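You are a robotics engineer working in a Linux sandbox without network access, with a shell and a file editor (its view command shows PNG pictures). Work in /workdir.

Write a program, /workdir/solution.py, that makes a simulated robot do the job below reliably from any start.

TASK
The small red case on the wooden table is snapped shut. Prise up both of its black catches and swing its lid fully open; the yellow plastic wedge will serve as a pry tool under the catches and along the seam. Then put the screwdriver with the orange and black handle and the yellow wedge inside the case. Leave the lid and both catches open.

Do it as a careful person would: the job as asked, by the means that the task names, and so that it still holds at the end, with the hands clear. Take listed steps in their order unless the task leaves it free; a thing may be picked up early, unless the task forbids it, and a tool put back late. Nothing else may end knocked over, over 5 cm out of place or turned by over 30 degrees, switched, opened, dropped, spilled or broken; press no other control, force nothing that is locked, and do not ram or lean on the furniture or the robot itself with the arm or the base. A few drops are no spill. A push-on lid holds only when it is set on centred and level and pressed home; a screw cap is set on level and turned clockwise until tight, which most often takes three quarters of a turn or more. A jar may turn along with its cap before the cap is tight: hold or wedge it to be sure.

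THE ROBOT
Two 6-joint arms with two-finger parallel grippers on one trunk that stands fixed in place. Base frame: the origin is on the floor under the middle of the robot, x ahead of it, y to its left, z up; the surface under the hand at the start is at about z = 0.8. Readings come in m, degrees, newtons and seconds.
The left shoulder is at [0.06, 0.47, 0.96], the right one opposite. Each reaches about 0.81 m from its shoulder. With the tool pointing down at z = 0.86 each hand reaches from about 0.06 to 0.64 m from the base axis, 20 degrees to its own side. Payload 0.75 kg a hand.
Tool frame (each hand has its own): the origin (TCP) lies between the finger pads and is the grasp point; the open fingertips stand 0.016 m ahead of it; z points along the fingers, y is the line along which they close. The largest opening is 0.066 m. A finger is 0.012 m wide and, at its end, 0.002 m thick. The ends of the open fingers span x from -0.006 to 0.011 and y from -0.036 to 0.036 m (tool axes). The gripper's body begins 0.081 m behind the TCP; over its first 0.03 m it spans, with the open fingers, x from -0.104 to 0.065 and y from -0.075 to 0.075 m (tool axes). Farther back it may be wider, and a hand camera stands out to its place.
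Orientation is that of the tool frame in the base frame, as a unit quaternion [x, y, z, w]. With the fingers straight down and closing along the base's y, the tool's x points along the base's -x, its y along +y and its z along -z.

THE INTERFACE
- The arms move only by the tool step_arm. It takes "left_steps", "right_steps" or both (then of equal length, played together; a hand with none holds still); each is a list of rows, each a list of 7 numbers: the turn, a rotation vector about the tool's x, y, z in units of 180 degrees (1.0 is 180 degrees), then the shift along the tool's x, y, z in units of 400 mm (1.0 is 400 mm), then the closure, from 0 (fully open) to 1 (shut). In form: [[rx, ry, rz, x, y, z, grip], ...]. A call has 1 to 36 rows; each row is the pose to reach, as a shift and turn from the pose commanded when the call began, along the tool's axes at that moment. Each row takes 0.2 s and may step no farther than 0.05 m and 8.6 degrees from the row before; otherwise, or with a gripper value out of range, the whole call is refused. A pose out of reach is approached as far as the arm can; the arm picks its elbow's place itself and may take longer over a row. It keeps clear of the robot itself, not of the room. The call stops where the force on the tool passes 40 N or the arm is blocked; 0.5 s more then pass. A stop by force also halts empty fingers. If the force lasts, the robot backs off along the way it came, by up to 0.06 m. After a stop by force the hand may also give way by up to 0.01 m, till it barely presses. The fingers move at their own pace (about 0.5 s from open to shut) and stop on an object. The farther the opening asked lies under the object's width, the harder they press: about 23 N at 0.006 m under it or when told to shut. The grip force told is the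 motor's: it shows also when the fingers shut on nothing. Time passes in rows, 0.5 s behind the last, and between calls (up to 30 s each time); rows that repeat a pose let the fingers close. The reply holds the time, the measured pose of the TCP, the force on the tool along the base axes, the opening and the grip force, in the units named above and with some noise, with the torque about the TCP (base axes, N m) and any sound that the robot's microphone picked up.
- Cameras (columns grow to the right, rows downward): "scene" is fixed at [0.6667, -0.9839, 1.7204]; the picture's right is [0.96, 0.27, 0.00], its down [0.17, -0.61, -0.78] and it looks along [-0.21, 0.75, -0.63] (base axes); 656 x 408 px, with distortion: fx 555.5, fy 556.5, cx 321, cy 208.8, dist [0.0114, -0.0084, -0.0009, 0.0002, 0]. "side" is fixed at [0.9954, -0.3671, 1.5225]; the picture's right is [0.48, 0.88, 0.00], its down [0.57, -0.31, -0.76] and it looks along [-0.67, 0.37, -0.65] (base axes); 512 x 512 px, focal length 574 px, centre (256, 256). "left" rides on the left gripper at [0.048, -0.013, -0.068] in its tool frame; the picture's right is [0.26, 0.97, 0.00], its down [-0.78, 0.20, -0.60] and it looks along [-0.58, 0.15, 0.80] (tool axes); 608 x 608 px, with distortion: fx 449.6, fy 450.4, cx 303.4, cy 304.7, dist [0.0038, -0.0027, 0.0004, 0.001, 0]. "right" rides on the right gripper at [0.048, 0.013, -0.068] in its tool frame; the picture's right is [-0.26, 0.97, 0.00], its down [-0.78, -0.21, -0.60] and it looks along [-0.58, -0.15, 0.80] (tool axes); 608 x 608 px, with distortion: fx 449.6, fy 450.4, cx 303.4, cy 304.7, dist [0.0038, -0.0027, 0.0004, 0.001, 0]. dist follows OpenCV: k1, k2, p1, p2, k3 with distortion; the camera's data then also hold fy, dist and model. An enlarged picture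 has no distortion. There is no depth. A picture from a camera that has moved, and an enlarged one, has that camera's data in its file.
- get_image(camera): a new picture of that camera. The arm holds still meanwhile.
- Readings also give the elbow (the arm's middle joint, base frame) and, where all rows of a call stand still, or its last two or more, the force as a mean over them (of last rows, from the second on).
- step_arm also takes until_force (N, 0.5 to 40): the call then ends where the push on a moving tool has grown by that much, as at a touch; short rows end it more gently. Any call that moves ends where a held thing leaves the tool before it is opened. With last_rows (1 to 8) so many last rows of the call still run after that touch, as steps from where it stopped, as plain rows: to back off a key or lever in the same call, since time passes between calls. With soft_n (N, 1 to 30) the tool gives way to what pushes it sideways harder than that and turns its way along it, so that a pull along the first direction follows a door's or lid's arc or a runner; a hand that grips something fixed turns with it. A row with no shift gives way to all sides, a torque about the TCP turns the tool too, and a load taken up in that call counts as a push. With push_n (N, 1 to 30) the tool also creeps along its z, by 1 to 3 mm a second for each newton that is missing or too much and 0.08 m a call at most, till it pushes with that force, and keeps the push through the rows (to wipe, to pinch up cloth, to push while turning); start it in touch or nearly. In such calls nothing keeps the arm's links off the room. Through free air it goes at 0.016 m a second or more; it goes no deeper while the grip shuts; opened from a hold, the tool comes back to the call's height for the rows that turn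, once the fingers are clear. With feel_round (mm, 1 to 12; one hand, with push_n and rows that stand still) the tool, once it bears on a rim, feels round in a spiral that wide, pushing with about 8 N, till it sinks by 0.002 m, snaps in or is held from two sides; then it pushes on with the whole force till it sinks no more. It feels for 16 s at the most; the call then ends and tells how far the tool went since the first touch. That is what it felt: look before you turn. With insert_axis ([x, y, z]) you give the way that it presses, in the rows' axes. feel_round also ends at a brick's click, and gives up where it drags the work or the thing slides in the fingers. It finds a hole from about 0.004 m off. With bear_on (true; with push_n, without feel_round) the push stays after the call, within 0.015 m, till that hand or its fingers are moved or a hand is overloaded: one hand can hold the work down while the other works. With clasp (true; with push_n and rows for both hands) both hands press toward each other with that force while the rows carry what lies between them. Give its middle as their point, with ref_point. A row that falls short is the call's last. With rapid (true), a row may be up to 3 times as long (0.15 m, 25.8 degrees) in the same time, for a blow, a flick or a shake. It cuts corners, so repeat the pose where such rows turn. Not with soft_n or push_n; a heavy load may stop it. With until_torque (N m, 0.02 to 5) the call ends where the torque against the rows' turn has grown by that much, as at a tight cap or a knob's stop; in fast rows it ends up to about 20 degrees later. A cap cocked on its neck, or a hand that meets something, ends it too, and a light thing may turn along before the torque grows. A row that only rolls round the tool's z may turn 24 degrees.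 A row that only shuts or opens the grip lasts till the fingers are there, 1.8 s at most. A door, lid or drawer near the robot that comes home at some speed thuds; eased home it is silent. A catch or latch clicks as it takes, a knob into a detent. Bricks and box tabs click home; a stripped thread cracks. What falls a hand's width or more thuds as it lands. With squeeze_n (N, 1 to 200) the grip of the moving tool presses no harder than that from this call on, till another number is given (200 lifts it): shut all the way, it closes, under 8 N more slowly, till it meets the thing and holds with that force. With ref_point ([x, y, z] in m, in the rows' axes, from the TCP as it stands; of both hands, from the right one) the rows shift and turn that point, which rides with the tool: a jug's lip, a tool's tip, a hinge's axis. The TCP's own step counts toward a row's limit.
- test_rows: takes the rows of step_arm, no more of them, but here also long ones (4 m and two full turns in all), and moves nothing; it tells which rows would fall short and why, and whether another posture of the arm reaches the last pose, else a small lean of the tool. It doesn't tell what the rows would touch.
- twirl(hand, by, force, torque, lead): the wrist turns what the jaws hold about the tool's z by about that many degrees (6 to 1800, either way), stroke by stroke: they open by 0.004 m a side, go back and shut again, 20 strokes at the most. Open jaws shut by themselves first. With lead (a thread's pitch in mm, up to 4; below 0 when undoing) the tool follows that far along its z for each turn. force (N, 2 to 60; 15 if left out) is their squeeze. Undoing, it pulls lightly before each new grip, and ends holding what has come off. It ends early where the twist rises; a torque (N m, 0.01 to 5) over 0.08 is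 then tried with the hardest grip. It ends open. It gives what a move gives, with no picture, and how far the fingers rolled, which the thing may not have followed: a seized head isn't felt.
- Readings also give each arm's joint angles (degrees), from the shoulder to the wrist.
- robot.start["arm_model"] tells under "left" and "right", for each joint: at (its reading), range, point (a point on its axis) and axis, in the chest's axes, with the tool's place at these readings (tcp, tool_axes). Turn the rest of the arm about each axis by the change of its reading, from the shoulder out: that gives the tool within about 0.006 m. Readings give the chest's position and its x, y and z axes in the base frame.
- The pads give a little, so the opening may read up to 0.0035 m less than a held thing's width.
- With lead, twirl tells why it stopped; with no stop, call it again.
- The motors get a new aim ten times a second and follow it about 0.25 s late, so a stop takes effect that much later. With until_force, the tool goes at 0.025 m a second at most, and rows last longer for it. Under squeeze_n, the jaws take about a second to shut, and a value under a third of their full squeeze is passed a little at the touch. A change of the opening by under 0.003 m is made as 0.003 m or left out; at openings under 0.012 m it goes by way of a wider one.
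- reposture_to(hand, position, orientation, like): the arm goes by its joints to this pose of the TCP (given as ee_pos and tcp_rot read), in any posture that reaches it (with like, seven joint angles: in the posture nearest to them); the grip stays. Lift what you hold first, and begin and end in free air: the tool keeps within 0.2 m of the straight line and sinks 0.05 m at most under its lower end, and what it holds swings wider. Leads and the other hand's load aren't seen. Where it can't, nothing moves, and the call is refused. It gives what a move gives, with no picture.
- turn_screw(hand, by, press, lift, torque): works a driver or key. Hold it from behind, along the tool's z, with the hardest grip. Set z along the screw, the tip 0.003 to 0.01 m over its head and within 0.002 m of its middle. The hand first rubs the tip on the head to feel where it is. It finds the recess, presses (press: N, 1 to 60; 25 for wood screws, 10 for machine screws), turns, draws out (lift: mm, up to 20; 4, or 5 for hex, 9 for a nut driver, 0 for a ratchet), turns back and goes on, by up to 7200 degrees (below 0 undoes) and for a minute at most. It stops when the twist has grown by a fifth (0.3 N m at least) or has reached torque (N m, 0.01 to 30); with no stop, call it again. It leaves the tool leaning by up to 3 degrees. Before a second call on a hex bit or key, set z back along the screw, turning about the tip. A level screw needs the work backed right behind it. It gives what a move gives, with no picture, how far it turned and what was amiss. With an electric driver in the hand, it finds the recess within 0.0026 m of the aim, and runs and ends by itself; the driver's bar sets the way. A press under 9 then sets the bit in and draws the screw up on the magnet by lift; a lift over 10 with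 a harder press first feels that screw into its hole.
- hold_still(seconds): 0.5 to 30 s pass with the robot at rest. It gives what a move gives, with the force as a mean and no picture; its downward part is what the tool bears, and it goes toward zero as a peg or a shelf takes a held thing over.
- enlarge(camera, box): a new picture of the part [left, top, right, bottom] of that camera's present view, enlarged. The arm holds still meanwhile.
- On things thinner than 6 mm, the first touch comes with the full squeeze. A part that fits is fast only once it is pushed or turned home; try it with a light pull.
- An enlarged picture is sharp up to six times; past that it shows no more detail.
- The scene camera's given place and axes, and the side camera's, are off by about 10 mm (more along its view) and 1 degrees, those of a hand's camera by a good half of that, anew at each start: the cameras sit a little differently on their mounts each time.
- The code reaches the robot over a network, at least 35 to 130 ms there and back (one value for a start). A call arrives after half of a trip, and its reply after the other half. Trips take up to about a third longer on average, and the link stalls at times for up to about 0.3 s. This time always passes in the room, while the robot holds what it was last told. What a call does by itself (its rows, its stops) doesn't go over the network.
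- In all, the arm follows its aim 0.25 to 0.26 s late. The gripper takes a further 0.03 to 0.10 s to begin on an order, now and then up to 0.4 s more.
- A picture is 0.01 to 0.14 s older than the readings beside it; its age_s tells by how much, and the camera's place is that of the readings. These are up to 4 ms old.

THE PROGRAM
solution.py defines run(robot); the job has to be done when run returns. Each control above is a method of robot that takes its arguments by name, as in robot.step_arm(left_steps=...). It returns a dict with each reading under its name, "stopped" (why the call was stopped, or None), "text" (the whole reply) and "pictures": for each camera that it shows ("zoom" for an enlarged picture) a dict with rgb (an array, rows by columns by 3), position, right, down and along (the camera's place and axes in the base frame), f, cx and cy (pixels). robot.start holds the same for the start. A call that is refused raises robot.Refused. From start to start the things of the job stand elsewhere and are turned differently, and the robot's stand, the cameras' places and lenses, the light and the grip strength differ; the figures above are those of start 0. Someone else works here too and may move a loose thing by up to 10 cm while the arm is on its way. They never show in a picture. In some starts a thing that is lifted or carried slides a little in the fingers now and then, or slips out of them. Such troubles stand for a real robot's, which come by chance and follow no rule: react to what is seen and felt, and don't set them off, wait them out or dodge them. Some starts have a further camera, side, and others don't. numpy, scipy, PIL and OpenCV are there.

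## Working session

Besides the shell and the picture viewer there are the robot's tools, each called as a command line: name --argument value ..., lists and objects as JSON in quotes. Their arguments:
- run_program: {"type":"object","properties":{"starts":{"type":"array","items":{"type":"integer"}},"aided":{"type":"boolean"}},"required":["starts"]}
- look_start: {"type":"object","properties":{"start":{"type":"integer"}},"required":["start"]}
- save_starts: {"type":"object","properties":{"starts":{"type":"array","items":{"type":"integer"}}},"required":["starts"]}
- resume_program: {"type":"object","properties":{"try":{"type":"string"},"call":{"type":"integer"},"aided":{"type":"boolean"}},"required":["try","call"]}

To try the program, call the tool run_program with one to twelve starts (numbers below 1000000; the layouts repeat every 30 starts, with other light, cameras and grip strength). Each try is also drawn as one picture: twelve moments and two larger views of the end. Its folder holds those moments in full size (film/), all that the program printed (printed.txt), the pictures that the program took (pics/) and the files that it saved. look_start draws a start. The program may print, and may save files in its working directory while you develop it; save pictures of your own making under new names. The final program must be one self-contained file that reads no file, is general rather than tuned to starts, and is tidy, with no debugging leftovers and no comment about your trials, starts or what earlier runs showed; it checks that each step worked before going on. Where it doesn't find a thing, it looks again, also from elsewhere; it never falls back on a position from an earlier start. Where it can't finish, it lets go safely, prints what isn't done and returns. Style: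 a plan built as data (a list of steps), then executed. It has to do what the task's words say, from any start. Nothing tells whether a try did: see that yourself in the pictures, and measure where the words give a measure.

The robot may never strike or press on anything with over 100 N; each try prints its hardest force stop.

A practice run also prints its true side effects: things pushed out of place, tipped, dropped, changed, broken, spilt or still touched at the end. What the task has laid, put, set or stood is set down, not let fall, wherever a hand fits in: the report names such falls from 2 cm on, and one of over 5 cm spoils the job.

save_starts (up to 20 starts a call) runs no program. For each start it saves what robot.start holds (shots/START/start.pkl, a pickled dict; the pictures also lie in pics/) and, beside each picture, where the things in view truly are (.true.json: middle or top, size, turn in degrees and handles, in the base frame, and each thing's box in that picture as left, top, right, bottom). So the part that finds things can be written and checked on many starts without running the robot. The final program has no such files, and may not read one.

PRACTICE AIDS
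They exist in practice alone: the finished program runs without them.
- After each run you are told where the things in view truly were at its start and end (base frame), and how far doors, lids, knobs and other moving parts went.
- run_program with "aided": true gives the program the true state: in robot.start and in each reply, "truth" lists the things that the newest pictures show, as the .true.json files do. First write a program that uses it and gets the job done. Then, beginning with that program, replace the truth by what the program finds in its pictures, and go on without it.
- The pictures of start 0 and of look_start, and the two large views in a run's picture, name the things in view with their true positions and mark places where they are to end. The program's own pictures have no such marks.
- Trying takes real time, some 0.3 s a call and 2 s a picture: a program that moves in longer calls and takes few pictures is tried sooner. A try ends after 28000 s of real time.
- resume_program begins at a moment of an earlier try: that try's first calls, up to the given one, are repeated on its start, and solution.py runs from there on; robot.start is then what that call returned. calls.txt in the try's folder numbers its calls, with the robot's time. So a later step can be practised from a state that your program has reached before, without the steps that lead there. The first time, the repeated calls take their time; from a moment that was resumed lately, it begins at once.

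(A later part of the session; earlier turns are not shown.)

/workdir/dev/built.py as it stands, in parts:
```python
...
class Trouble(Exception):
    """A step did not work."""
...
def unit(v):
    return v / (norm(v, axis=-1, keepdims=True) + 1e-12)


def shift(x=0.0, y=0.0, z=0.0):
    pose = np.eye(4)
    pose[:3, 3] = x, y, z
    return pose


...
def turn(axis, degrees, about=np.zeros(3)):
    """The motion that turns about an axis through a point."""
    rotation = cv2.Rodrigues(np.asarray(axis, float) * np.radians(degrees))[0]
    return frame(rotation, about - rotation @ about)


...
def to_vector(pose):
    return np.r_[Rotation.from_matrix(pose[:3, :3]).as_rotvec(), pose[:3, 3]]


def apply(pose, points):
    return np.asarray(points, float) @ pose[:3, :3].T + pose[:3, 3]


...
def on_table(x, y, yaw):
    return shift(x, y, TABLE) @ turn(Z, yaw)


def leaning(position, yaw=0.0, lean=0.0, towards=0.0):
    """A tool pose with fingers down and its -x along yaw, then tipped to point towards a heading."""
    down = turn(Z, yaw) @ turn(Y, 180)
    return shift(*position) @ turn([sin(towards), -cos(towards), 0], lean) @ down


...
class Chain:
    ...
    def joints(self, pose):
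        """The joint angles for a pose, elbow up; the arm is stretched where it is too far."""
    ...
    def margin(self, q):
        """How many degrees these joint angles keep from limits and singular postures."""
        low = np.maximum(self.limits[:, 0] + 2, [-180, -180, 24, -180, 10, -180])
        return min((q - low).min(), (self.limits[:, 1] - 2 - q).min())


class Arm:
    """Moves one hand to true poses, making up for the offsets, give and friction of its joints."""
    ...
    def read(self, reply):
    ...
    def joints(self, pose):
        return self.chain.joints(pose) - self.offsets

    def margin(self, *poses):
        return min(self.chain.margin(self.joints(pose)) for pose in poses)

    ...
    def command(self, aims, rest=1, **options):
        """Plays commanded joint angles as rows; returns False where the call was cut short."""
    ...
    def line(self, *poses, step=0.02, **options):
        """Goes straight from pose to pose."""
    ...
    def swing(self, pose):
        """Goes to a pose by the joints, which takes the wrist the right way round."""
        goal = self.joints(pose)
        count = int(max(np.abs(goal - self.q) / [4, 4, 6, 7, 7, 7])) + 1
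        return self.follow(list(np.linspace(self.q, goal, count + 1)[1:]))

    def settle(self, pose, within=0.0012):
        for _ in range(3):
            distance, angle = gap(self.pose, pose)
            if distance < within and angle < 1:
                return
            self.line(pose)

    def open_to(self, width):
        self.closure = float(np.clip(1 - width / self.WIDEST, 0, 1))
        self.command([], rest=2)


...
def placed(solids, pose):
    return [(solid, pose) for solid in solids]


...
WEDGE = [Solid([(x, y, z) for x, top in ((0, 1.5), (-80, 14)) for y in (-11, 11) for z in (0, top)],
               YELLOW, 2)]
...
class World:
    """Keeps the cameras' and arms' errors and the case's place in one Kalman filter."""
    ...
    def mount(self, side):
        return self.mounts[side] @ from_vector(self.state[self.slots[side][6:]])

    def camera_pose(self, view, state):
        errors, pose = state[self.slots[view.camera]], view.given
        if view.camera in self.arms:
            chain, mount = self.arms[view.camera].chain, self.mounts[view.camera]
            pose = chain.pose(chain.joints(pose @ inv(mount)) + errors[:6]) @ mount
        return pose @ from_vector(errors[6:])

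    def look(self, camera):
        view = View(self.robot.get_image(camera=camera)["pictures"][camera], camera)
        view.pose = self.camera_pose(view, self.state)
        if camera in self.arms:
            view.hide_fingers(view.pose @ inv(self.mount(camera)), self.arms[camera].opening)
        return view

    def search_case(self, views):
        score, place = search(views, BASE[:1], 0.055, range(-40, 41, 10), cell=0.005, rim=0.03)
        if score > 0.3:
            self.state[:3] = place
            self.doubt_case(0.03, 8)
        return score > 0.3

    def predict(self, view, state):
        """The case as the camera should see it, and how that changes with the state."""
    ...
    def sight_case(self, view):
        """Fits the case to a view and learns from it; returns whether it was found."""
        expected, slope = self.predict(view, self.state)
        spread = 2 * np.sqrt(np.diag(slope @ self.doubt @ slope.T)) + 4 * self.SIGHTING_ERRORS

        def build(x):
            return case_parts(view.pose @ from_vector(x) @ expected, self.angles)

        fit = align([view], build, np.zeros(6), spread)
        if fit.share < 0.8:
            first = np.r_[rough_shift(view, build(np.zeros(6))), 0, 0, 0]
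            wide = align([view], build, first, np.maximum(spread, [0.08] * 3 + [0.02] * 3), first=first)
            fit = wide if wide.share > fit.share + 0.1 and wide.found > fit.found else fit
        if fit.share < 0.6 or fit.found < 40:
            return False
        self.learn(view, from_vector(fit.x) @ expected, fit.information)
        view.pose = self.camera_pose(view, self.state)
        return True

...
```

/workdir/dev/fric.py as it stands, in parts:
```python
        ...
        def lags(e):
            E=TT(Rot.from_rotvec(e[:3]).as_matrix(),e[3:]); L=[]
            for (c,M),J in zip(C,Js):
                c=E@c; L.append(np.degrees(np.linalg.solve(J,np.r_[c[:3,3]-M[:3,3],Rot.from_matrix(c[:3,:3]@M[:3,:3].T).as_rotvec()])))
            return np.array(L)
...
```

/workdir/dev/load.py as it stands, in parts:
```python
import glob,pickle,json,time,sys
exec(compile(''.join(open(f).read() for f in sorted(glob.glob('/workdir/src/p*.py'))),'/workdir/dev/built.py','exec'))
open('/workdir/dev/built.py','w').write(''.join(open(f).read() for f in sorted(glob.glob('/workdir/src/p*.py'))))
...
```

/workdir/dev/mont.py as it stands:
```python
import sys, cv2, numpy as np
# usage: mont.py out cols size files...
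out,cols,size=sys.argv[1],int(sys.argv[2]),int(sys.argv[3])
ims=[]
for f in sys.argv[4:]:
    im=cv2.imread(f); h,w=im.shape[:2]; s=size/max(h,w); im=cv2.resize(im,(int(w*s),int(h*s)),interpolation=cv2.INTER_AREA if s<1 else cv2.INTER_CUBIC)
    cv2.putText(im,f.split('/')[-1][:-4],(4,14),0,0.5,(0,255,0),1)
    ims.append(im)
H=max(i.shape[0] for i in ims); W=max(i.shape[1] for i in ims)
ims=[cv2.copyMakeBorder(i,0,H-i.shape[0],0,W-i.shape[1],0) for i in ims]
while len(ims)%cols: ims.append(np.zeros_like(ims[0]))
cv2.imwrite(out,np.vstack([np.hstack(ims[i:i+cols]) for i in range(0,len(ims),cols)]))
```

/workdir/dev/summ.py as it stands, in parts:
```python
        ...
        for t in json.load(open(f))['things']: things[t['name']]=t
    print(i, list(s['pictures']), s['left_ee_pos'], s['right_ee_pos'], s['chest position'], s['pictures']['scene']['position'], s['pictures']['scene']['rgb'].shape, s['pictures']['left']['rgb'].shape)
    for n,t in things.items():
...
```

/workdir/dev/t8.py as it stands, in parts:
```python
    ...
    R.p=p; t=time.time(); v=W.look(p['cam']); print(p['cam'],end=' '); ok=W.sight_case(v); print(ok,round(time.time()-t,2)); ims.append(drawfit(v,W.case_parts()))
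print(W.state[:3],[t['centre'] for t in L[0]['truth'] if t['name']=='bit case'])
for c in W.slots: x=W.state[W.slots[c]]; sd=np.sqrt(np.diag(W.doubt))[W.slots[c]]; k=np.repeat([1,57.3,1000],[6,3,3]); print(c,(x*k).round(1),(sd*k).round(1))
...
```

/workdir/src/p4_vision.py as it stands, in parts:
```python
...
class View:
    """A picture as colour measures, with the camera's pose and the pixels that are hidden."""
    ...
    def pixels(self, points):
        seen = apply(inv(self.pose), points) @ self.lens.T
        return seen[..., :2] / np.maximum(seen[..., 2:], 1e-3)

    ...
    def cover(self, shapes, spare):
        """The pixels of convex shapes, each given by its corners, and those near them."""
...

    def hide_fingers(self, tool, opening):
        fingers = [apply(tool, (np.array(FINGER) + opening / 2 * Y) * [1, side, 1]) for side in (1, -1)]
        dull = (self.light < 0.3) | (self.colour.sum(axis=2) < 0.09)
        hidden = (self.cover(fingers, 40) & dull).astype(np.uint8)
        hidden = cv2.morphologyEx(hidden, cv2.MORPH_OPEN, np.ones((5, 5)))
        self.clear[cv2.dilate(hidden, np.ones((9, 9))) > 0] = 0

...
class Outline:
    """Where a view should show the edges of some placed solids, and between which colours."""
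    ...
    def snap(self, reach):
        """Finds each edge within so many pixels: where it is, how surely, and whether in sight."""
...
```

View /workdir/dev/a.png

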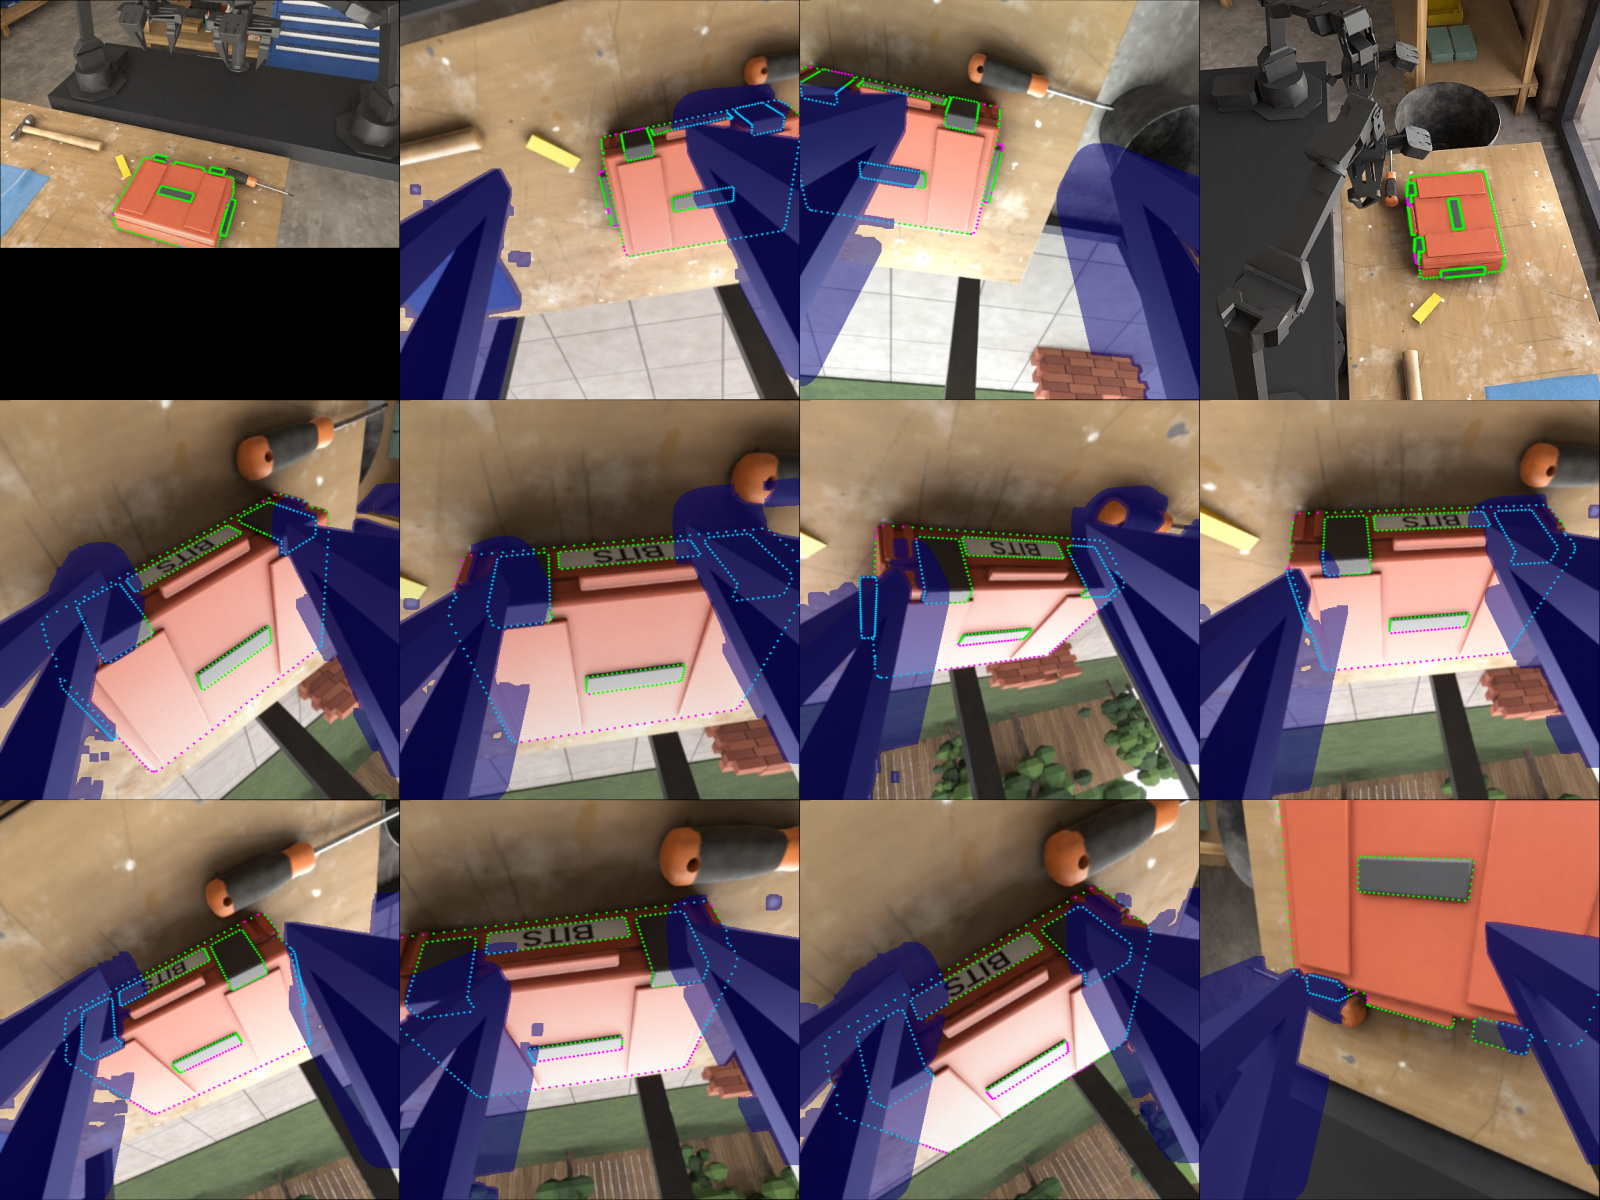

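```bash
cd /workdir && python - <<'E'
s=open('src/p4_vision.py').read()
s=s.replace("def hide_fingers(self, tool, opening):","def hide_fingers(self, tool, opening, spare):").replace("self.cover(fingers, 40)","self.cover(fingers, spare)")
open('src/p4_vision.py','w').write(s)
s=open('src/p5_world.py').read()
s=s.replace("""            view.hide_fingers(view.pose @ inv(self.mount(camera)), self.arms[camera].opening)
""","""            unsure = np.sqrt(np.diag(self.doubt)[self.slots[camera][9:]].mean())
            tool = view.pose @ inv(self.mount(camera))
            view.hide_fingers(tool, self.arms[camera].opening, int(12 + 6000 * unsure))
""")
s=s.replace("        if fit.share < 0.8:\n","        if fit.share < 0.75:\n").replace("fit.share < 0.6 or fit.found < 40","fit.share < 0.5 or fit.found < 40")
open('src/p5_world.py','w').write(s)
E
cat > src/p6_job.py <<'E'
# ---------------------------------------------------------------- the job

# Views for calibration: the tool's yaw, lean and its heading (both from the arm's bearing), distance.
CALIBRATION_VIEWS = [(-140, 45, 15, 0.28), (-70, 15, -35, 0.25), (0, -10, 0, 0.30),
                     (65, 25, 45, 0.30), (115, 35, -25, 0.24), (150, 55, 0, 0.30)]
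FINGERTIP = 0.016
WEDGE_HOLD = leaning((-0.048, 0, FINGERTIP + 0.0005))   # the tool in the wedge's frame


class Job:
    def __init__(self, robot):
        self.world = World(robot)
        self.arms = self.world.arms
        self.left, self.right = self.arms["left"], self.arms["right"]
        self.held = {}

    def park(self, arm):
        arm.swing(leaning(arm.chain.shoulder + [0.3, 0, 0.13]))

    def viewpoint(self, arm, target, yaw, lean, towards, distance):
        """A pose from which the hand's camera sees the target, drawn in until it is within reach."""
        for pull in np.linspace(0, 1, 11):
            pose = leaning((0, 0, 0), yaw, lean + 15 * pull, towards)
            spot = apply(pose @ self.world.mount(arm.side), distance * unit(np.array([0, -0.15, 1])))
            inward = 0.06 * pull * unit((arm.chain.shoulder - target) * [1, 1, 0])
            pose = shift(*(target - spot + inward)) @ pose
            if arm.margin(pose) > 3:
                return pose
        return None

    def survey(self):
        world = self.world
        views = [world.look(camera) for camera in world.slots]
        if not world.search_case(views):
            raise Trouble("the case is not in sight")
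        for view in views:
            view.pose = world.camera_pose(view, world.state)
            world.sight_case(view)

    def calibrate(self, side):
        arm, world, found = self.arms[side], self.world, 0
        self.park(self.left if side == "right" else self.right)
        for yaw, lean, towards, distance in CALIBRATION_VIEWS:
            target = apply(world.case, [0, 0, 0.05])
            bearing = arm.bearing(target)
            pose = self.viewpoint(arm, target, bearing + yaw, lean, bearing + towards, distance)
            if pose is not None:
                arm.swing(pose)
                found += world.sight_case(world.look(side))
        if found < 4:
            raise Trouble(f"the {side} arm could not be calibrated")

    def fit_on_table(self, views, solids, place):
        return align(views, lambda x: placed(solids, on_table(*x)), place, [0.02, 0.02, 15])

    def find_wedge(self):
        arm, world = self.right, self.world
        score, place = search([world.look(c) for c in world.fixed], WEDGE, 0.007, range(0, 180, 15))
        middle = apply(on_table(*place), [-0.04, 0, 0.005])
        bearing = arm.bearing(middle)
        across = bearing + (place[2] - bearing) % 180 - 90
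        arm.swing(self.viewpoint(arm, middle, across, 0, bearing, 0.24))
        view = world.look("right")
        score, place = search([view], WEDGE, 0.007, range(0, 180, 10))
        turned = np.r_[apply(on_table(*place), [-0.08, 0, 0])[:2], place[2] + 180]
        fits = [self.fit_on_table([view], WEDGE, guess) for guess in (place, turned)]
        return max(fits, key=lambda fit: fit.share).x

    def take_wedge(self):
        arm, world = self.right, self.world
        place = self.find_wedge()
        arm.closure = 0.4
        arm.swing(shift(z=0.09) @ on_table(*place) @ WEDGE_HOLD)
        arm.line(shift(z=0.04) @ on_table(*place) @ WEDGE_HOLD)
        place = self.fit_on_table([world.look("right")], WEDGE, place).x
        grasp = on_table(*place) @ WEDGE_HOLD
        arm.line(shift(z=0.015) @ grasp, step=0.01)
        arm.settle(shift(z=0.015) @ grasp)
        arm.line(grasp, step=0.005)
        world.look("right")
        arm.open_to(0)
        self.held["right"] = inv(arm.pose) @ on_table(*place)
        world.look("right")
        arm.line(shift(z=0.1) @ grasp)
        self.check_wedge()

    def check_wedge(self):
        view = self.world.look("right")
        tool, held = view.pose @ inv(self.world.mount("right")), self.held["right"]

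        def slipped(x):
            return shift(*x[:3]) @ turn(Y, x[3], 0.012 * Z) @ turn(Z, x[4]) @ held

        fit = align([view], lambda x: placed(WEDGE, tool @ slipped(x)), np.zeros(5),
                    [0.005, 0.002, 0.002, 10, 2], reaches=(30, 24, 16, 9, 6, 4))
        self.held["right"] = slipped(fit.x)


PLAN = [("survey",), ("calibrate", "left"), ("calibrate", "right"), ("take_wedge",)]
E
cat > dev/harness.py <<'E'
"""dev only: builds src/*.py, logs calls and fits, saves the job's state before each step for resuming."""
import sys,glob,pickle,os,time,importlib,traceback,json,copy
import numpy as np, cv2
sys.path.insert(0,'/workdir/dev')
np.set_printoptions(precision=3,suppress=True,linewidth=190)
def build():
    open('built.py','w').write(''.join(open(f).read() for f in sorted(glob.glob('/workdir/src/p*.py'))))
    sys.path.insert(0,os.getcwd()); sys.modules.pop('built',None); importlib.invalidate_caches(); return importlib.import_module('built')
class Proxy:
    def __init__(s,robot,n=0): s.robot=robot; s.start=robot.start; s.Refused=robot.Refused; s.n=n; s.truth={}; s.last=robot.start; s.note(robot.start); s.pics=[]
    def note(s,r):
        t=r.get('truth') or []
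        for x in (t if isinstance(t,list) else t['things']): s.truth[x['name']]=x
    def __getattr__(s,k):
        if k.startswith('__'): raise AttributeError(k)
        def call(**a):
            r=getattr(s.robot,k)(**a); s.n+=1; s.note(r)
            if 'time' in r and 'left_ee_pos' in r: s.last=r
            return r
        return call
def state(P):
    t=P.truth
    if not t: return ''
    g=lambda n:t.get(n,{}).get('now')
    c=t.get('bit case',{})
    return f"L{g('bit case left catch')} R{g('bit case right catch')} lid{g('bit case lid')} case{c.get('centre')} {c.get('yaw')}"
def drawfit(B,view,parts):
    im=view.rgb[:,:,::-1].copy(); m=(view.clear==0).astype(np.uint8); cv2.drawContours(im,cv2.findContours(m,cv2.RETR_LIST,cv2.CHAIN_APPROX_NONE)[0],-1,(255,80,0),1)
    o=B.Outline(view,parts)
    if len(o.at):
        f,sure,seen=o.snap(4); d=np.abs(((f-o.at)*o.out).sum(1))
        for u,w,r,s in zip(o.at,sure,d,seen):
            cv2.circle(im,tuple(int(v*16) for v in np.clip(u,-999,2000)),22,(0,255,0) if w>.3 and r<2 else (255,0,255) if s else (255,200,0),-1,cv2.LINE_AA,4)
    return im
def patch(B,P):
    os.makedirs('fits',exist_ok=True); os.makedirs('views',exist_ok=True); cnt=[0]
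    oa=B.align
    def align(views,build,guess,spread,**k):
        f=oa(views,build,guess,spread,**k); cnt[0]+=1; who=sys._getframe(1).f_code.co_name
        if not getattr(B,'QUIET',0):
            print(f'    fit#{cnt[0]} {who} {views[0].camera}@{P.n} found {f.found} share {f.share:.2f} x',f.x)
            cv2.imwrite(f'fits/{cnt[0]:03d}.jpg',drawfit(B,views[0],build(f.x)))
        return f
    B.align=align
    osr=B.search
    def search(views,solids,*a,**k):
        r=osr(views,solids,*a,**k); print('    search',[v.camera for v in views],len(solids),round(r[0],2),r[1]); return r
    B.search=search
    ol=B.World.learn
    def learn(self,view,seen,info):
        e,sl=self.predict(view,self.state); su=B.to_vector(seen@B.inv(e)); n=B.inv(info+np.eye(6))+np.diag(self.SIGHTING_ERRORS**2); a=np.array([-.05,0,.065])
        chi=su@np.linalg.solve(sl@self.doubt@sl.T+n,su); ol(self,view,seen,info)
        print('    learn innov',((B.apply(seen,a)-B.apply(e,a))*1000).round(1),np.degrees(su[:3]).round(1),'chi',round(chi),'case',self.state[:3].round(4))
    B.World.learn=learn
    olook=B.World.look
    def look(self,camera,*a,**k):
        v=olook(self,camera,*a,**k); w=copy.copy(v); w.colour=w.light=None; w.clear=v.clear.astype(np.uint8); w.rgb=cv2.imencode('.png',v.rgb)[1]
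        pickle.dump(dict(view=vars(w),truth=P.truth,state=self.state,angles=dict(self.angles),tools={h:a.pose for h,a in self.arms.items()},opening={h:a.opening for h,a in self.arms.items()},mount={h:self.mount(h) for h in self.arms}),open(f'views/{P.n:03d}_{camera}.pkl','wb'))
        return v
    B.World.look=look
    of=B.Arm.follow
    def follow(self,path,*a,**k):
        r=of(self,path,*a,**k); T=self.chain.pose(path[-1]+self.offsets); M=self.pose
        extra={x:v for x,v in P.last.items() if (x in('stopped','heard') or 'reach' in x or 'slip' in x) and v}
        print(f'  [{P.n}] t{P.last["time"]:.0f} {self.side[0]} n{len(path)} to',T[:3,3],'err',((M[:3,3]-T[:3,3])*1000).round(1),'dq',(self.q-path[-1]).round(1),'F',self.force.round(),f'op{self.opening*1000:.1f}',state(P),extra or '')
        if getattr(B,'LAGS',0): print('       q',self.q.round(),'lag',(self.chain.joints(self.aim)-self.q).round(2),'levels',self.lags.round(2).ravel())
        return r
    B.Arm.follow=follow
def save(job,P,name):
    j=copy.deepcopy(job,{id(P):None}); pickle.dump((j,P.n),open(f'state_{name}.pkl','wb'))
def run(robot,resume=None,plan=None,flags={}):
    out=open('out.txt','w',buffering=1); keep=sys.stdout; sys.stdout=out; t0=time.time()
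    try:
        B=build(); vars(B).update(flags); P=Proxy(robot); patch(B,P); first=0
        if resume:
            job,P.n=pickle.load(open(f'/workdir/runs/{resume[0]}/state_{resume[1]}.pkl','rb')); first=resume[1] if isinstance(resume[1],int) else 0
            job.world.robot=P
            for a in job.arms.values(): a.robot=P
        else: job=B.Job(P)
        B.PROXY=P; B.SAVE=lambda name:(save(job,P,name),print(f'== saved {name} at call {P.n}'))
        steps=list(enumerate(B.PLAN))[first:]
        if plan is not None: steps=[(first+i,s) for i,s in enumerate(plan)]
        for i,step in steps:
            save(job,P,i); print(f'== step {i} {step if not callable(step) else step.__name__} at call {P.n}, real {time.time()-t0:.0f}s')
            step(job,B,P) if callable(step) else getattr(job,step[0])(*step[1:])
        save(job,P,i+1); print(f'== end {i+1} at call {P.n}, real {time.time()-t0:.0f}s')
    except Exception: traceback.print_exc(file=out); print(traceback.format_exc()[-300:],file=keep)
    finally: sys.stdout=keep
E
cat > solution.py <<'E'
import sys; sys.path.insert(0,'/workdir/dev')
import harness
def run(robot): harness.run(robot,flags=dict(LAGS=1))
E
```

```text
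(no output)
```

run_program --starts '[6]' --aided true

```text
start 6: the program ran to its end; ended at 93 s after 47 calls; force stops 0; side effects: wedge is still touched; picture: runs/011_start6/film.png
truly, at the start (base frame, m): bit case left catch middle [0.37, 0.086, 0.852], turned to -0.0 degrees (shut 0.0, open 80.0); bit case right catch middle [0.37, -0.069, 0.852], turned to -0.0 degrees (shut 0.0, open 80.0); bit case lid middle [0.47, 0.008, 0.856], turned to -0.0 degrees (shut 0.0, open 105.0); cross screwdriver middle [0.327, 0.207, 0.815], turned -16.0 degrees; tile wedge middle [0.327, -0.179, 0.807], turned 116.0 degrees; bit case middle [0.47, 0.008, 0.821], turned -90.0 degrees
truly, at the end (base frame, m): bit case left catch middle [0.37, 0.086, 0.852], turned to -0.0 degrees (shut 0.0, open 80.0); bit case right catch middle [0.37, -0.069, 0.852], turned to -0.0 degrees (shut 0.0, open 80.0); bit case lid middle [0.47, 0.008, 0.856], turned to -0.0 degrees (shut 0.0, open 105.0); cross screwdriver middle [0.327, 0.207, 0.815], turned -16.0 degrees; tile wedge middle [0.325, -0.181, 0.904], turned 116.0 degrees; bit case middle [0.47, 0.008, 0.821], turned -90.0 degrees; hammer middle [0.33, -0.442, 0.816], turned -90.0 degrees; cotton rag middle [0.59, -0.499, 0.801], its own corners [[0.474, -0.384, 0.801], [0.471, -0.617, 0.801], [0.709, -0.615, 0.801], [0.708, -0.381, 0.801]], 99% lying open
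truly, parts that move: bit case left catch turns from 0 (shut) to 80 (open) degrees: -0 at the start, -0 to -0 on the way, -0 at the end; bit case right catch turns from 0 (shut) to 80 (open) degrees: -0 at the start, -0 to -0 on the way, -0 at the end; bit case lid turns from 0 (shut) to 105 (open) degrees: -0 at the start, -0 to -0 on the way, -0 at the end
```

```bash
cd /workdir; cut -c1-215 runs/011_start6/out.txt | sed 's/L-0.0 R-0.0 lid-0.0 case.*//'; head -5 runs/011_start6/calls.txt
```

```text
== step 0 ('survey',) at call 0, real 1s
    search ['scene', 'right', 'left', 'side'] 1 0.69 [0.455 0.02  0.   ]
    fit#1 sight_case scene@4 found 273 share 0.95 x [ 0.015 -0.01  -0.016  0.003  0.019  0.003]
    learn innov [-5.1  5.   4.6] [ 0.9 -0.6 -0.9] chi 1 case [0.454 0.009 1.041]
    fit#2 sight_case right@4 found 212 share 0.88 x [ 0.011 -0.011 -0.001  0.002  0.013  0.001]
    learn innov [-2.   9.2  1.6] [ 0.6 -0.7 -0.1] chi 1 case [0.465 0.01  0.757]
    fit#3 sight_case left@4 found 144 share 0.84 x [ 0.011 -0.056  0.061  0.003  0.014 -0.   ]
    learn innov [ -8.1  -1.8 -12.5] [ 0.6 -3.2  3.5] chi 4 case [ 0.473  0.008 -0.112]
    fit#4 sight_case side@4 found 287 share 0.93 x [-0.001  0.005 -0.013  0.008 -0.003  0.   ]
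    learn innov [13.4 -2.2 -0.1] [-0.1  0.3 -0.8] chi 1 case [0.472 0.009 0.153]
== step 1 ('calibrate', 'left') at call 4, real 5s
  [5] t6 r n16 to [ 0.36 -0.47  1.09] err [-0.7 -0.  -4.2] dq [-0.5  0.2  0.6  0.8 -0.3 -0.5] F [15.  1.  8.] op66.1 
       q [ -0. -11.  97.   1.  96.  -1.] lag [ 0.39 -0.98 -0.24 -0.67  0.01  0.34] levels [ 0.12  0.65  0.1  -0.2   0.25  0.2   0.18 -1.47 -0.45 -0.1  -0.09  0.1 ]
  [6] t12 l n26 to [0.43  0.101 1.023] err [-1.8 -1.5 -5.8] dq [ 0.3  0.5  0.1 -0.1  0.2  0.3] F [ 11. -14.   1.] op66.1 
       q [  50.    8.   99.  -22.   32. -128.] lag [-0.41 -1.58  0.31 -0.04 -0.42 -0.52] levels [ 0.12  0.65  0.35  0.1   0.25  0.2  -0.29 -1.67 -0.45 -0.07 -0.35 -0.39]
    fit#5 sight_case left@7 found 173 share 0.89 x [-0.    -0.018  0.016 -0.002  0.003  0.003]
    learn innov [-6.5  3.4  3.1] [-0.  -1.1  0.9] chi 3 case [0.47  0.009 0.217]
  [8] t15 l n7 to [0.479 0.116 0.986] err [-0.3  0.4 -5. ] dq [-0.1  0.3  0.3  0.2 -0.1 -0.3] F [-20.  14.  -7.] op66.1 
       q [ 37.  33.  58.  11.  79. -87.] lag [-0.21  0.35 -0.77 -0.11  0.37  0.54] levels [ 0.12  0.46  0.35 -0.03  0.32  0.4  -0.24 -1.67 -0.64 -0.07 -0.35 -0.39]
    fit#6 sight_case left@9 found 140 share 0.93 x [ 0.002  0.003  0.001  0.001  0.    -0.001]
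    learn innov [ 1.7 -0.3 -1.2] [0.1 0.2 0.1] chi 1 case [0.471 0.008 0.271]
  [10] t19 l n13 to [0.377 0.073 1.058] err [ 0.4 -1.4 -1.4] dq [ 0.1  0.7 -1.  -0.1  0.5  0.1] F [-15.  22. -12.] op66.1 
       q [ 52.  40.  31.  -0. 112.  -1.] lag [ 0.03 -0.23  0.39 -0.01 -0.15  0.33] levels [ 0.07  0.18  0.35 -0.03  0.04  0.36 -0.24 -1.67 -0.34 -0.03 -0.35 -0.39]
    fit#7 sight_case left@11 found 214 share 0.88 x [-0.005 -0.006 -0.     0.001 -0.002 -0.   ]
    learn innov [-0.6 -0.2 -0.1] [-0.3 -0.4 -0. ] chi 2 case [0.47  0.009 0.253]
  [12] t23 l n13 to [ 0.314 -0.038  1.003] err [-1.4 -0.9 -3.6] dq [ 0.2  0.2  0.4 -0.2 -0.3  0.2] F [  8. -24.   4.] op66.1 
       q [ 72.  38.  48. -24.  84.  84.] lag [-0.16 -2.02 -0.06  0.15 -0.02  0.17] levels [-0.07  0.18  0.09  0.08  0.04  0.25 -0.24 -1.76 -0.34  0.08 -0.14 -0.39]
    fit#8 sight_case left@13 found 286 share 0.89 x [ 0.002 -0.005 -0.002  0.002  0.     0.001]
    learn innov [ 0.1 -0.4  0.9] [ 0.1 -0.3 -0.1] chi 1 case [0.471 0.009 0.208]
  [14] t26 l n8 to [0.436 0.037 1.007] err [ 0.1 -0.6 -1.2] dq [-0.   0.4 -0.5  0.1  0.5  0. ] F [ 17. -16.   3.] op66.1 
       q [44. 24. 74. 21. 53. 98.] lag [-0.21 -2.11  0.57 -0.06 -0.68  0.21] levels [-0.07  0.18  0.38 -0.01  0.04  0.23 -0.22 -1.99 -0.34 -0.01 -0.44 -0.39]
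    fit#9 sight_case left@15 found 148 share 0.93 x [-0.002 -0.002 -0.002  0.    -0.001  0.   ]
    learn innov [-0.1 -0.5  0.3] [-0.1 -0.1 -0.1] chi 1 case [0.471 0.009 0.221]
  [16] t29 l n9 to [0.379 0.08  1.041] err [-0.6  0.2 -0.4] dq [ 0.  -0.  -0.   0.2  0.3 -0.1] F [ 11. -11.   2.] op66.1 
       q [ 52.  -0. 111. -12.  15. 159.] lag [-0.11 -1.38  0.41 -0.16 -0.76  0.33] levels [-0.09  0.18  0.39 -0.11  0.04  0.3  -0.22 -1.97 -0.34 -0.11 -0.63 -0.39]
    fit#10 sight_case left@17 found 243 share 0.81 x [-0.004 -0.    -0.002 -0.    -0.001  0.   ]
    learn innov [-0.3  0.1  0.6] [-0.2 -0.  -0.1] chi 1 case [0.471 0.009 0.234]
== step 2 ('calibrate', 'right') at call 17, real 51s
  [18] t35 l n24 to [0.36 0.47 1.09] err [-1.5  1.8  0.4] dq [-0.8 -0.4  0.3  0.6 -0.1 -1. ] F [ 0. -1. -9.] op66.1 
       q [ -1. -12.  97.   0.  94.  -5.] lag [ 0.54 -0.82 -0.68 -0.75  0.18  0.57] levels [-0.09  0.18  0.39 -0.41  0.13  0.3   0.08 -1.58 -0.55 -0.41 -0.63 -0.09]
  [19] t39 r n18 to [ 0.427 -0.048  1.037] err [-0.4 -4.1 -1.3] dq [-0.4 -0.4  0.6  0.2  0.4 -0.4] F [-12. -12.  -3.] op66.1 
       q [ 43.  13.  88.  25.  40. 120.] lag [ 0.49  0.91 -0.98 -0.42 -0.5   0.55] levels [ 0.34  0.89  0.1  -0.33  0.25  0.41  0.18 -1.47 -0.75 -0.1  -0.32  0.1 ]
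    fit#11 sight_case right@20 found 201 share 0.92 x [ 0.004  0.015  0.009 -0.006  0.002  0.001]
    learn innov [-1.8  0.1  1.3] [0.2 0.8 0.5] chi 4 case [0.469 0.008 0.057]
  [21] t44 r n9 to [0.366 0.031 0.986] err [-1.2  2.8 -3.9] dq [ 0.2  1.  -1.2  0.1  0.6  0.2] F [-14. -29.  -9.] op66.1 
       q [ 63.  44.  37. -12.  88.  82.] lag [ 0.14 -0.06  0.54 -0.22 -0.34 -0.1 ] levels [ 0.22  0.63  0.1  -0.33 -0.05  0.41  0.18 -1.47 -0.45 -0.17 -0.32 -0.02]
    fit#12 sight_case right@22 found 178 share 0.86 x [-0.001  0.003 -0.003 -0.001 -0.003 -0.   ]
    learn innov [-0.9 -2.3 -0.1] [-0.1  0.2 -0.2] chi 1 case [0.47  0.008 0.12 ]
  [23] t47 r n12 to [ 0.373 -0.075  1.054] err [-1.   3.  -1.2] dq [ 0.4  0.3 -0.2 -0.3 -0.2  0.5] F [18. 24.  8.] op66.1 
       q [ 52.  34.  41.   0. 106.   2.] lag [-0.26 -1.82  0.33  0.02  0.18 -0.49] levels [ 0.22  0.63  0.24 -0.12  0.09  0.41 -0.08 -1.62 -0.45 -0.17 -0.32 -0.3 ]
    fit#13 sight_case right@24 found 204 share 0.87 x [-0.002 -0.007 -0.004  0.001 -0.     0.   ]
    learn innov [-1.   0.4  0.8] [-0.1 -0.4 -0.2] chi 1 case [0.469 0.008 0.085]
  [25] t51 r n14 to [ 0.497 -0.162  0.994] err [ 1.1 -0.5 -1.7] dq [-0.2  0.2 -0.   0.2 -0.1 -0.5] F [23. 12.  3.] op66.1 
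       q [ 27.  29.  65.  24.  77. -92.] lag [ 0.1  -1.92  0.26 -0.35 -0.24  0.22] levels [ 0.22  0.63  0.25 -0.26  0.09  0.41  0.02 -1.75 -0.45 -0.17 -0.27 -0.  ]
    fit#14 sight_case right@26 found 194 share 0.91 x [ 0.004 -0.009 -0.006  0.001  0.001 -0.   ]
    learn innov [-1.4  0.   0. ] [ 0.2 -0.5 -0.3] chi 3 case [0.469 0.008 0.005]
  [27] t55 r n7 to [ 0.444 -0.059  0.998] err [-1.7  0.3 -0.4] dq [ 0.1 -0.1  0.2  0.1 -0.   0.4] F [10. 12.  0.] op66.1 
       q [  52.   21.   80.  -21.   49. -103.] lag [ 0.09 -1.56  0.05 -0.28 -0.28 -0.35] levels [ 0.14  0.63  0.12 -0.26  0.09  0.41  0.02 -1.68 -0.45 -0.23 -0.26 -0.22]
    fit#15 sight_case right@28 found 178 share 0.96 x [ 0.004  0.002 -0.001 -0.     0.001  0.001]
    learn innov [ 0.3 -0.1  0.6] [ 0.2  0.1 -0. ] chi 1 case [ 0.469  0.008 -0.033]
  [30] t70 r n39 to [ 0.435 -0.128  1.026] err [-0.4  0.2 -0.4] dq [-0.  -0.   0.1  0.6 -0.  -0.6] F [12. 10.  0.] op66.1 
       q [ 39.   2. 112.  36.  14. 169.] lag [ 0.03 -1.21  0.03 -0.9  -0.26  0.99] levels [ 0.14  0.63  0.06 -0.56  0.09  0.71  0.02 -1.67 -0.45 -0.23 -0.25 -0.22]
    fit#16 sight_case right@31 found 208 share 0.92 x [ 0.003  0.004  0.003 -0.001  0.    -0.001]
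    learn innov [ 0.2 -0.7 -0.6] [0.2 0.2 0.2] chi 2 case [ 0.469  0.008 -0.068]
== step 3 ('take_wedge',) at call 31, real 115s
    search ['scene', 'side'] 1 0.8 [  0.306  -0.143 120.   ]
  [35] t80 r n21 to [ 0.263 -0.202  0.955] err [0.  0.1 1.4] dq [ 0.1 -0.4  0.2 -0.1 -0.3 -0. ] F [ 7.  9. -3.] op66.1 
       q [ 53.  -1. 112.   0.  68.  22.] lag [ 0.07 -0.76 -0.16 -0.11  0.43 -0.18] levels [ 0.1   0.63 -0.07 -0.56  0.3   0.71  0.02 -1.32 -0.45 -0.16 -0.25 -0.2 ]
    search ['right'] 1 0.85 [  0.312  -0.143 110.   ]
    fit#17 fit_on_table right@36 found 60 share 0.55 x [  0.309  -0.142 115.979]
    fit#18 fit_on_table right@36 found 110 share 1.00 x [  0.345  -0.216 296.066]
  [37] t84 r n13 to [ 0.324 -0.173  0.906] err [ 0.2 -0.9  1.5] dq [ 0.1 -0.3  0.1 -0.6  0.1  0.5] F [ -9. -11.   1.] op40.0 
       q [ 48.  13. 103.  -0.  64. 112.] lag [-0.13  0.76 -0.48  0.01 -0.39  0.18] levels [ 0.1   0.81 -0.07 -0.26  0.3   0.41 -0.07 -1.32 -0.48 -0.16 -0.32 -0.2 ]
  [38] t86 r n3 to [ 0.324 -0.173  0.856] err [1.8 2.  3.1] dq [-0.  -0.2 -0.4  0.1  0.  -0.4] F [2. 2. 6.] op40.0 
       q [ 48.  18. 107.   0.  55. 111.] lag [-0.03  0.86  0.34 -0.34 -0.38  0.18] levels [ 0.1   0.96  0.16 -0.31  0.3   0.41 -0.07 -1.32 -0.48 -0.16 -0.35  0.03]
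    fit#19 fit_on_table right@39 found 104 share 0.95 x [  0.344  -0.216 295.977]
  [40] t87 r n3 to [ 0.323 -0.173  0.831] err [0.8 0.3 1.1] dq [-0.  -0.1 -0.  -0.1 -0.1  0.2] F [3. 1. 6.] op40.0 
       q [ 48.  21. 108.   0.  51. 112.] lag [ 0.04  0.92  0.22 -0.11 -0.3   0.23] levels [ 0.1   1.06  0.18 -0.31  0.3   0.3  -0.07 -1.32 -0.48 -0.16 -0.31  0.03]
  [41] t88 r n1 to [ 0.323 -0.173  0.831] err [ 0.1 -0.3  0.2] dq [ 0.  -0.1  0.  -0.2  0.   0.3] F [3. 2. 6.] op40.0 
       q [ 48.  21. 108.   0.  51. 112.] lag [ 0.01  0.91  0.17 -0.12 -0.07 -0.22] levels [ 0.1   1.06  0.18 -0.31  0.3   0.3  -0.07 -1.32 -0.48 -0.16 -0.31  0.03]
  [42] t90 r n4 to [ 0.323 -0.173  0.816] err [ 0.6 -0.2  0.6] dq [-0.  -0.  -0.1 -0.2  0.1  0.2] F [ 3.  4. 11.] op39.6 
       q [ 48.  23. 109.   0.  48. 112.] lag [ 0.01  0.91  0.26 -0.12 -0.42 -0.18] levels [ 0.1   1.1   0.22 -0.31  0.3   0.3  -0.07 -1.32 -0.48 -0.16 -0.36  0.03]
  [46] t93 r n5 to [ 0.323 -0.173  0.916] err [-1.1 -1.6 -2.4] dq [ 0.   0.1  0.3 -0.2  0.   0.2] F [  0.  -0. -10.] op20.9 
       q [ 48.  13. 103.   0.  65. 112.] lag [-0.09 -1.24 -0.76 -0.15  0.26 -0.12] levels [ 0.1   1.1   0.22 -0.31  0.29  0.3  -0.07 -1.42 -0.66 -0.16 -0.36  0.03]
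    fit#20 check_wedge right@47 found 67 share 0.94 x [ 0.    -0.001  0.003 -3.574 -1.487]
== end 4 at call 47, real 153s
1 0.6 s get_image
2 0.7 s get_image
3 0.9 s get_image
4 1.0 s get_image
5 5.5 s step_arm
```

```bash
cd /workdir; python dev/mont.py dev/a.png 3 520 runs/011_start6/fits/01[789].jpg runs/011_start6/fits/020.jpg $(ls runs/011_start6/pics/*right.png | tail -3 | head -2)
```

```text
(no output)
```

View /workdir/dev/a.png

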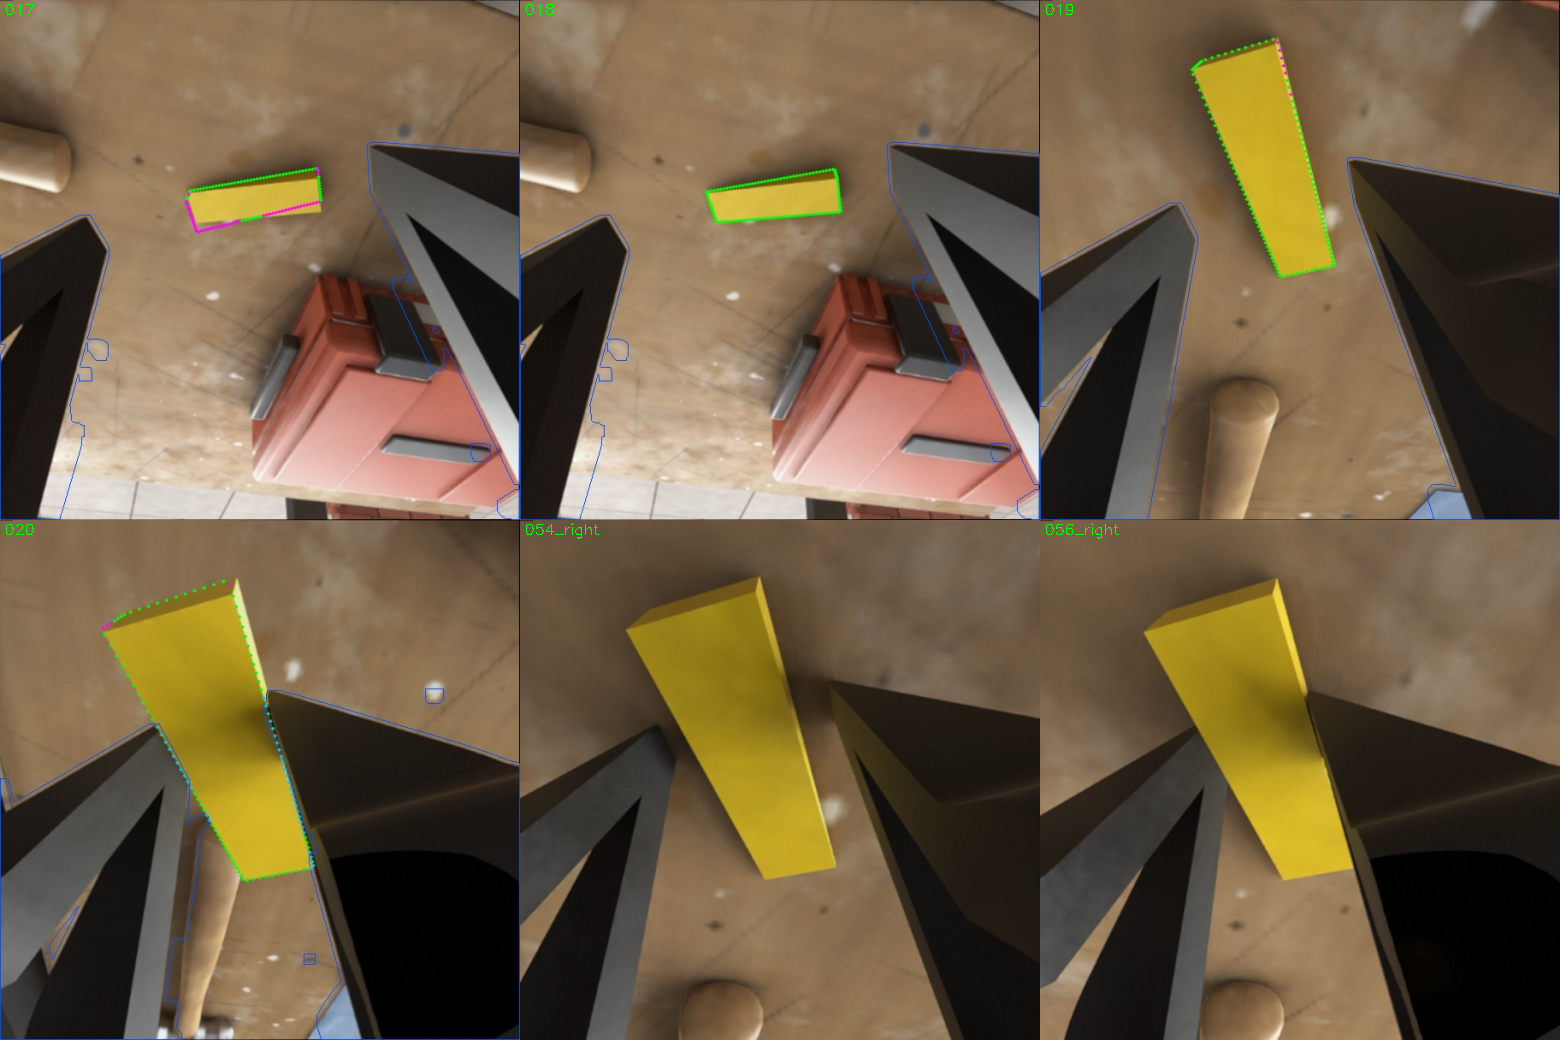

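```bash
cd /workdir; cat > solution.py <<'E'
import sys; sys.path.insert(0,'/workdir/dev')
import harness, pickle, numpy as np
def exp(job,B,P):
    a=job.left; W=job.world; D=[]; Z=[]
    job.park(job.right)
    T=B.leaning([.40,.25,1.0],0,10,-30)
    r=P.reposture_to(hand='left',position=T[:3,3].tolist(),orientation=B.Rotation.from_matrix(T[:3,:3]).as_quat().tolist()); print(r['text'][:300])
    a.read(r); a.aim=T
    def rec(): D.append(dict(q=a.q,qc=a.chain.joints(a.aim),F=a.force,m=P.last['left_moment']))
    rng=np.random.default_rng(0); rec()
    for i in range(26):
        while 1:
            q=np.array([rng.uniform(15,55),rng.uniform(0,50),rng.uniform(22,110),rng.uniform(-30,30),rng.uniform(30,100),rng.uniform(-40,60)])
            if .98<a.chain.pose(q)[2,3]<1.15: break
        ok=a.command(list(np.linspace(a.chain.joints(a.aim),q,12)[1:]),rest=4); rec(); print(ok,P.last['stopped'],q.round(),(D[-1]['qc']-a.q).round(2),a.force,D[-1]['m'])
        if not ok: break
    for yaw,lean,op in((25,0,.066),(115,0,.066)):
        a.swing(B.leaning([.42,.1,.98],yaw,lean,0)); a.open_to(op)
        for c in('side','scene'):
            v=W.look(c); u=v.pixels(B.apply(a.pose,[0,0,-.11])); s=130 if c=='side' else 80
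            p=P.enlarge(camera=c,box=[int(x) for x in(max(u[0]-s,0),max(u[1]-s,0),u[0]+s,u[1]+s)])['pictures']['zoom']; z=B.View(p,c); z.pose=W.camera_pose(z,W.state); Z.append((z.rgb,z.lens,z.pose,a.pose,a.chain.place(a.q+a.offsets)[2]))
    pickle.dump((D,Z),open('D.pkl','wb'))
def run(robot): harness.run(robot,resume=('011_start6',4),plan=[exp])
E
```

```text
(no output)
```

resume_program --try "011_start6" --call 47 --aided true

```text
start 6: the program ran to its end; ended at 208 s after 40 calls; force stops 0; side effects: wedge is still touched; picture: runs/012_start6/film.png
truly, at the start (base frame, m): bit case left catch middle [0.37, 0.086, 0.852], turned to -0.0 degrees (shut 0.0, open 80.0); bit case right catch middle [0.37, -0.069, 0.852], turned to -0.0 degrees (shut 0.0, open 80.0); bit case lid middle [0.47, 0.008, 0.856], turned to -0.0 degrees (shut 0.0, open 105.0); cross screwdriver middle [0.327, 0.207, 0.815], turned -16.0 degrees; tile wedge middle [0.327, -0.179, 0.807], turned 116.0 degrees; bit case middle [0.47, 0.008, 0.821], turned -90.0 degrees
truly, at the end (base frame, m): bit case left catch middle [0.37, 0.086, 0.852], turned to -0.0 degrees (shut 0.0, open 80.0); bit case right catch middle [0.37, -0.069, 0.852], turned to -0.0 degrees (shut 0.0, open 80.0); bit case lid middle [0.47, 0.008, 0.856], turned to -0.0 degrees (shut 0.0, open 105.0); cross screwdriver middle [0.327, 0.207, 0.815], turned -16.0 degrees; tile wedge middle [0.366, -0.474, 1.085], turned 180.0 degrees; bit case middle [0.47, 0.008, 0.821], turned -90.0 degrees; hammer middle [0.33, -0.442, 0.816], turned -90.0 degrees; cotton rag middle [0.59, -0.499, 0.801], its own corners [[0.474, -0.384, 0.801], [0.471, -0.617, 0.801], [0.709, -0.615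, 0.801], [0.708, -0.381, 0.801]], 99% lying open
truly, parts that move: bit case left catch turns from 0 (shut) to 80 (open) degrees: -0 at the start, -0 to -0 on the way, -0 at the end; bit case right catch turns from 0 (shut) to 80 (open) degrees: -0 at the start, -0 to -0 on the way, -0 at the end; bit case lid turns from 0 (shut) to 105 (open) degrees: -0 at the start, -0 to -0 on the way, -0 at the end
```

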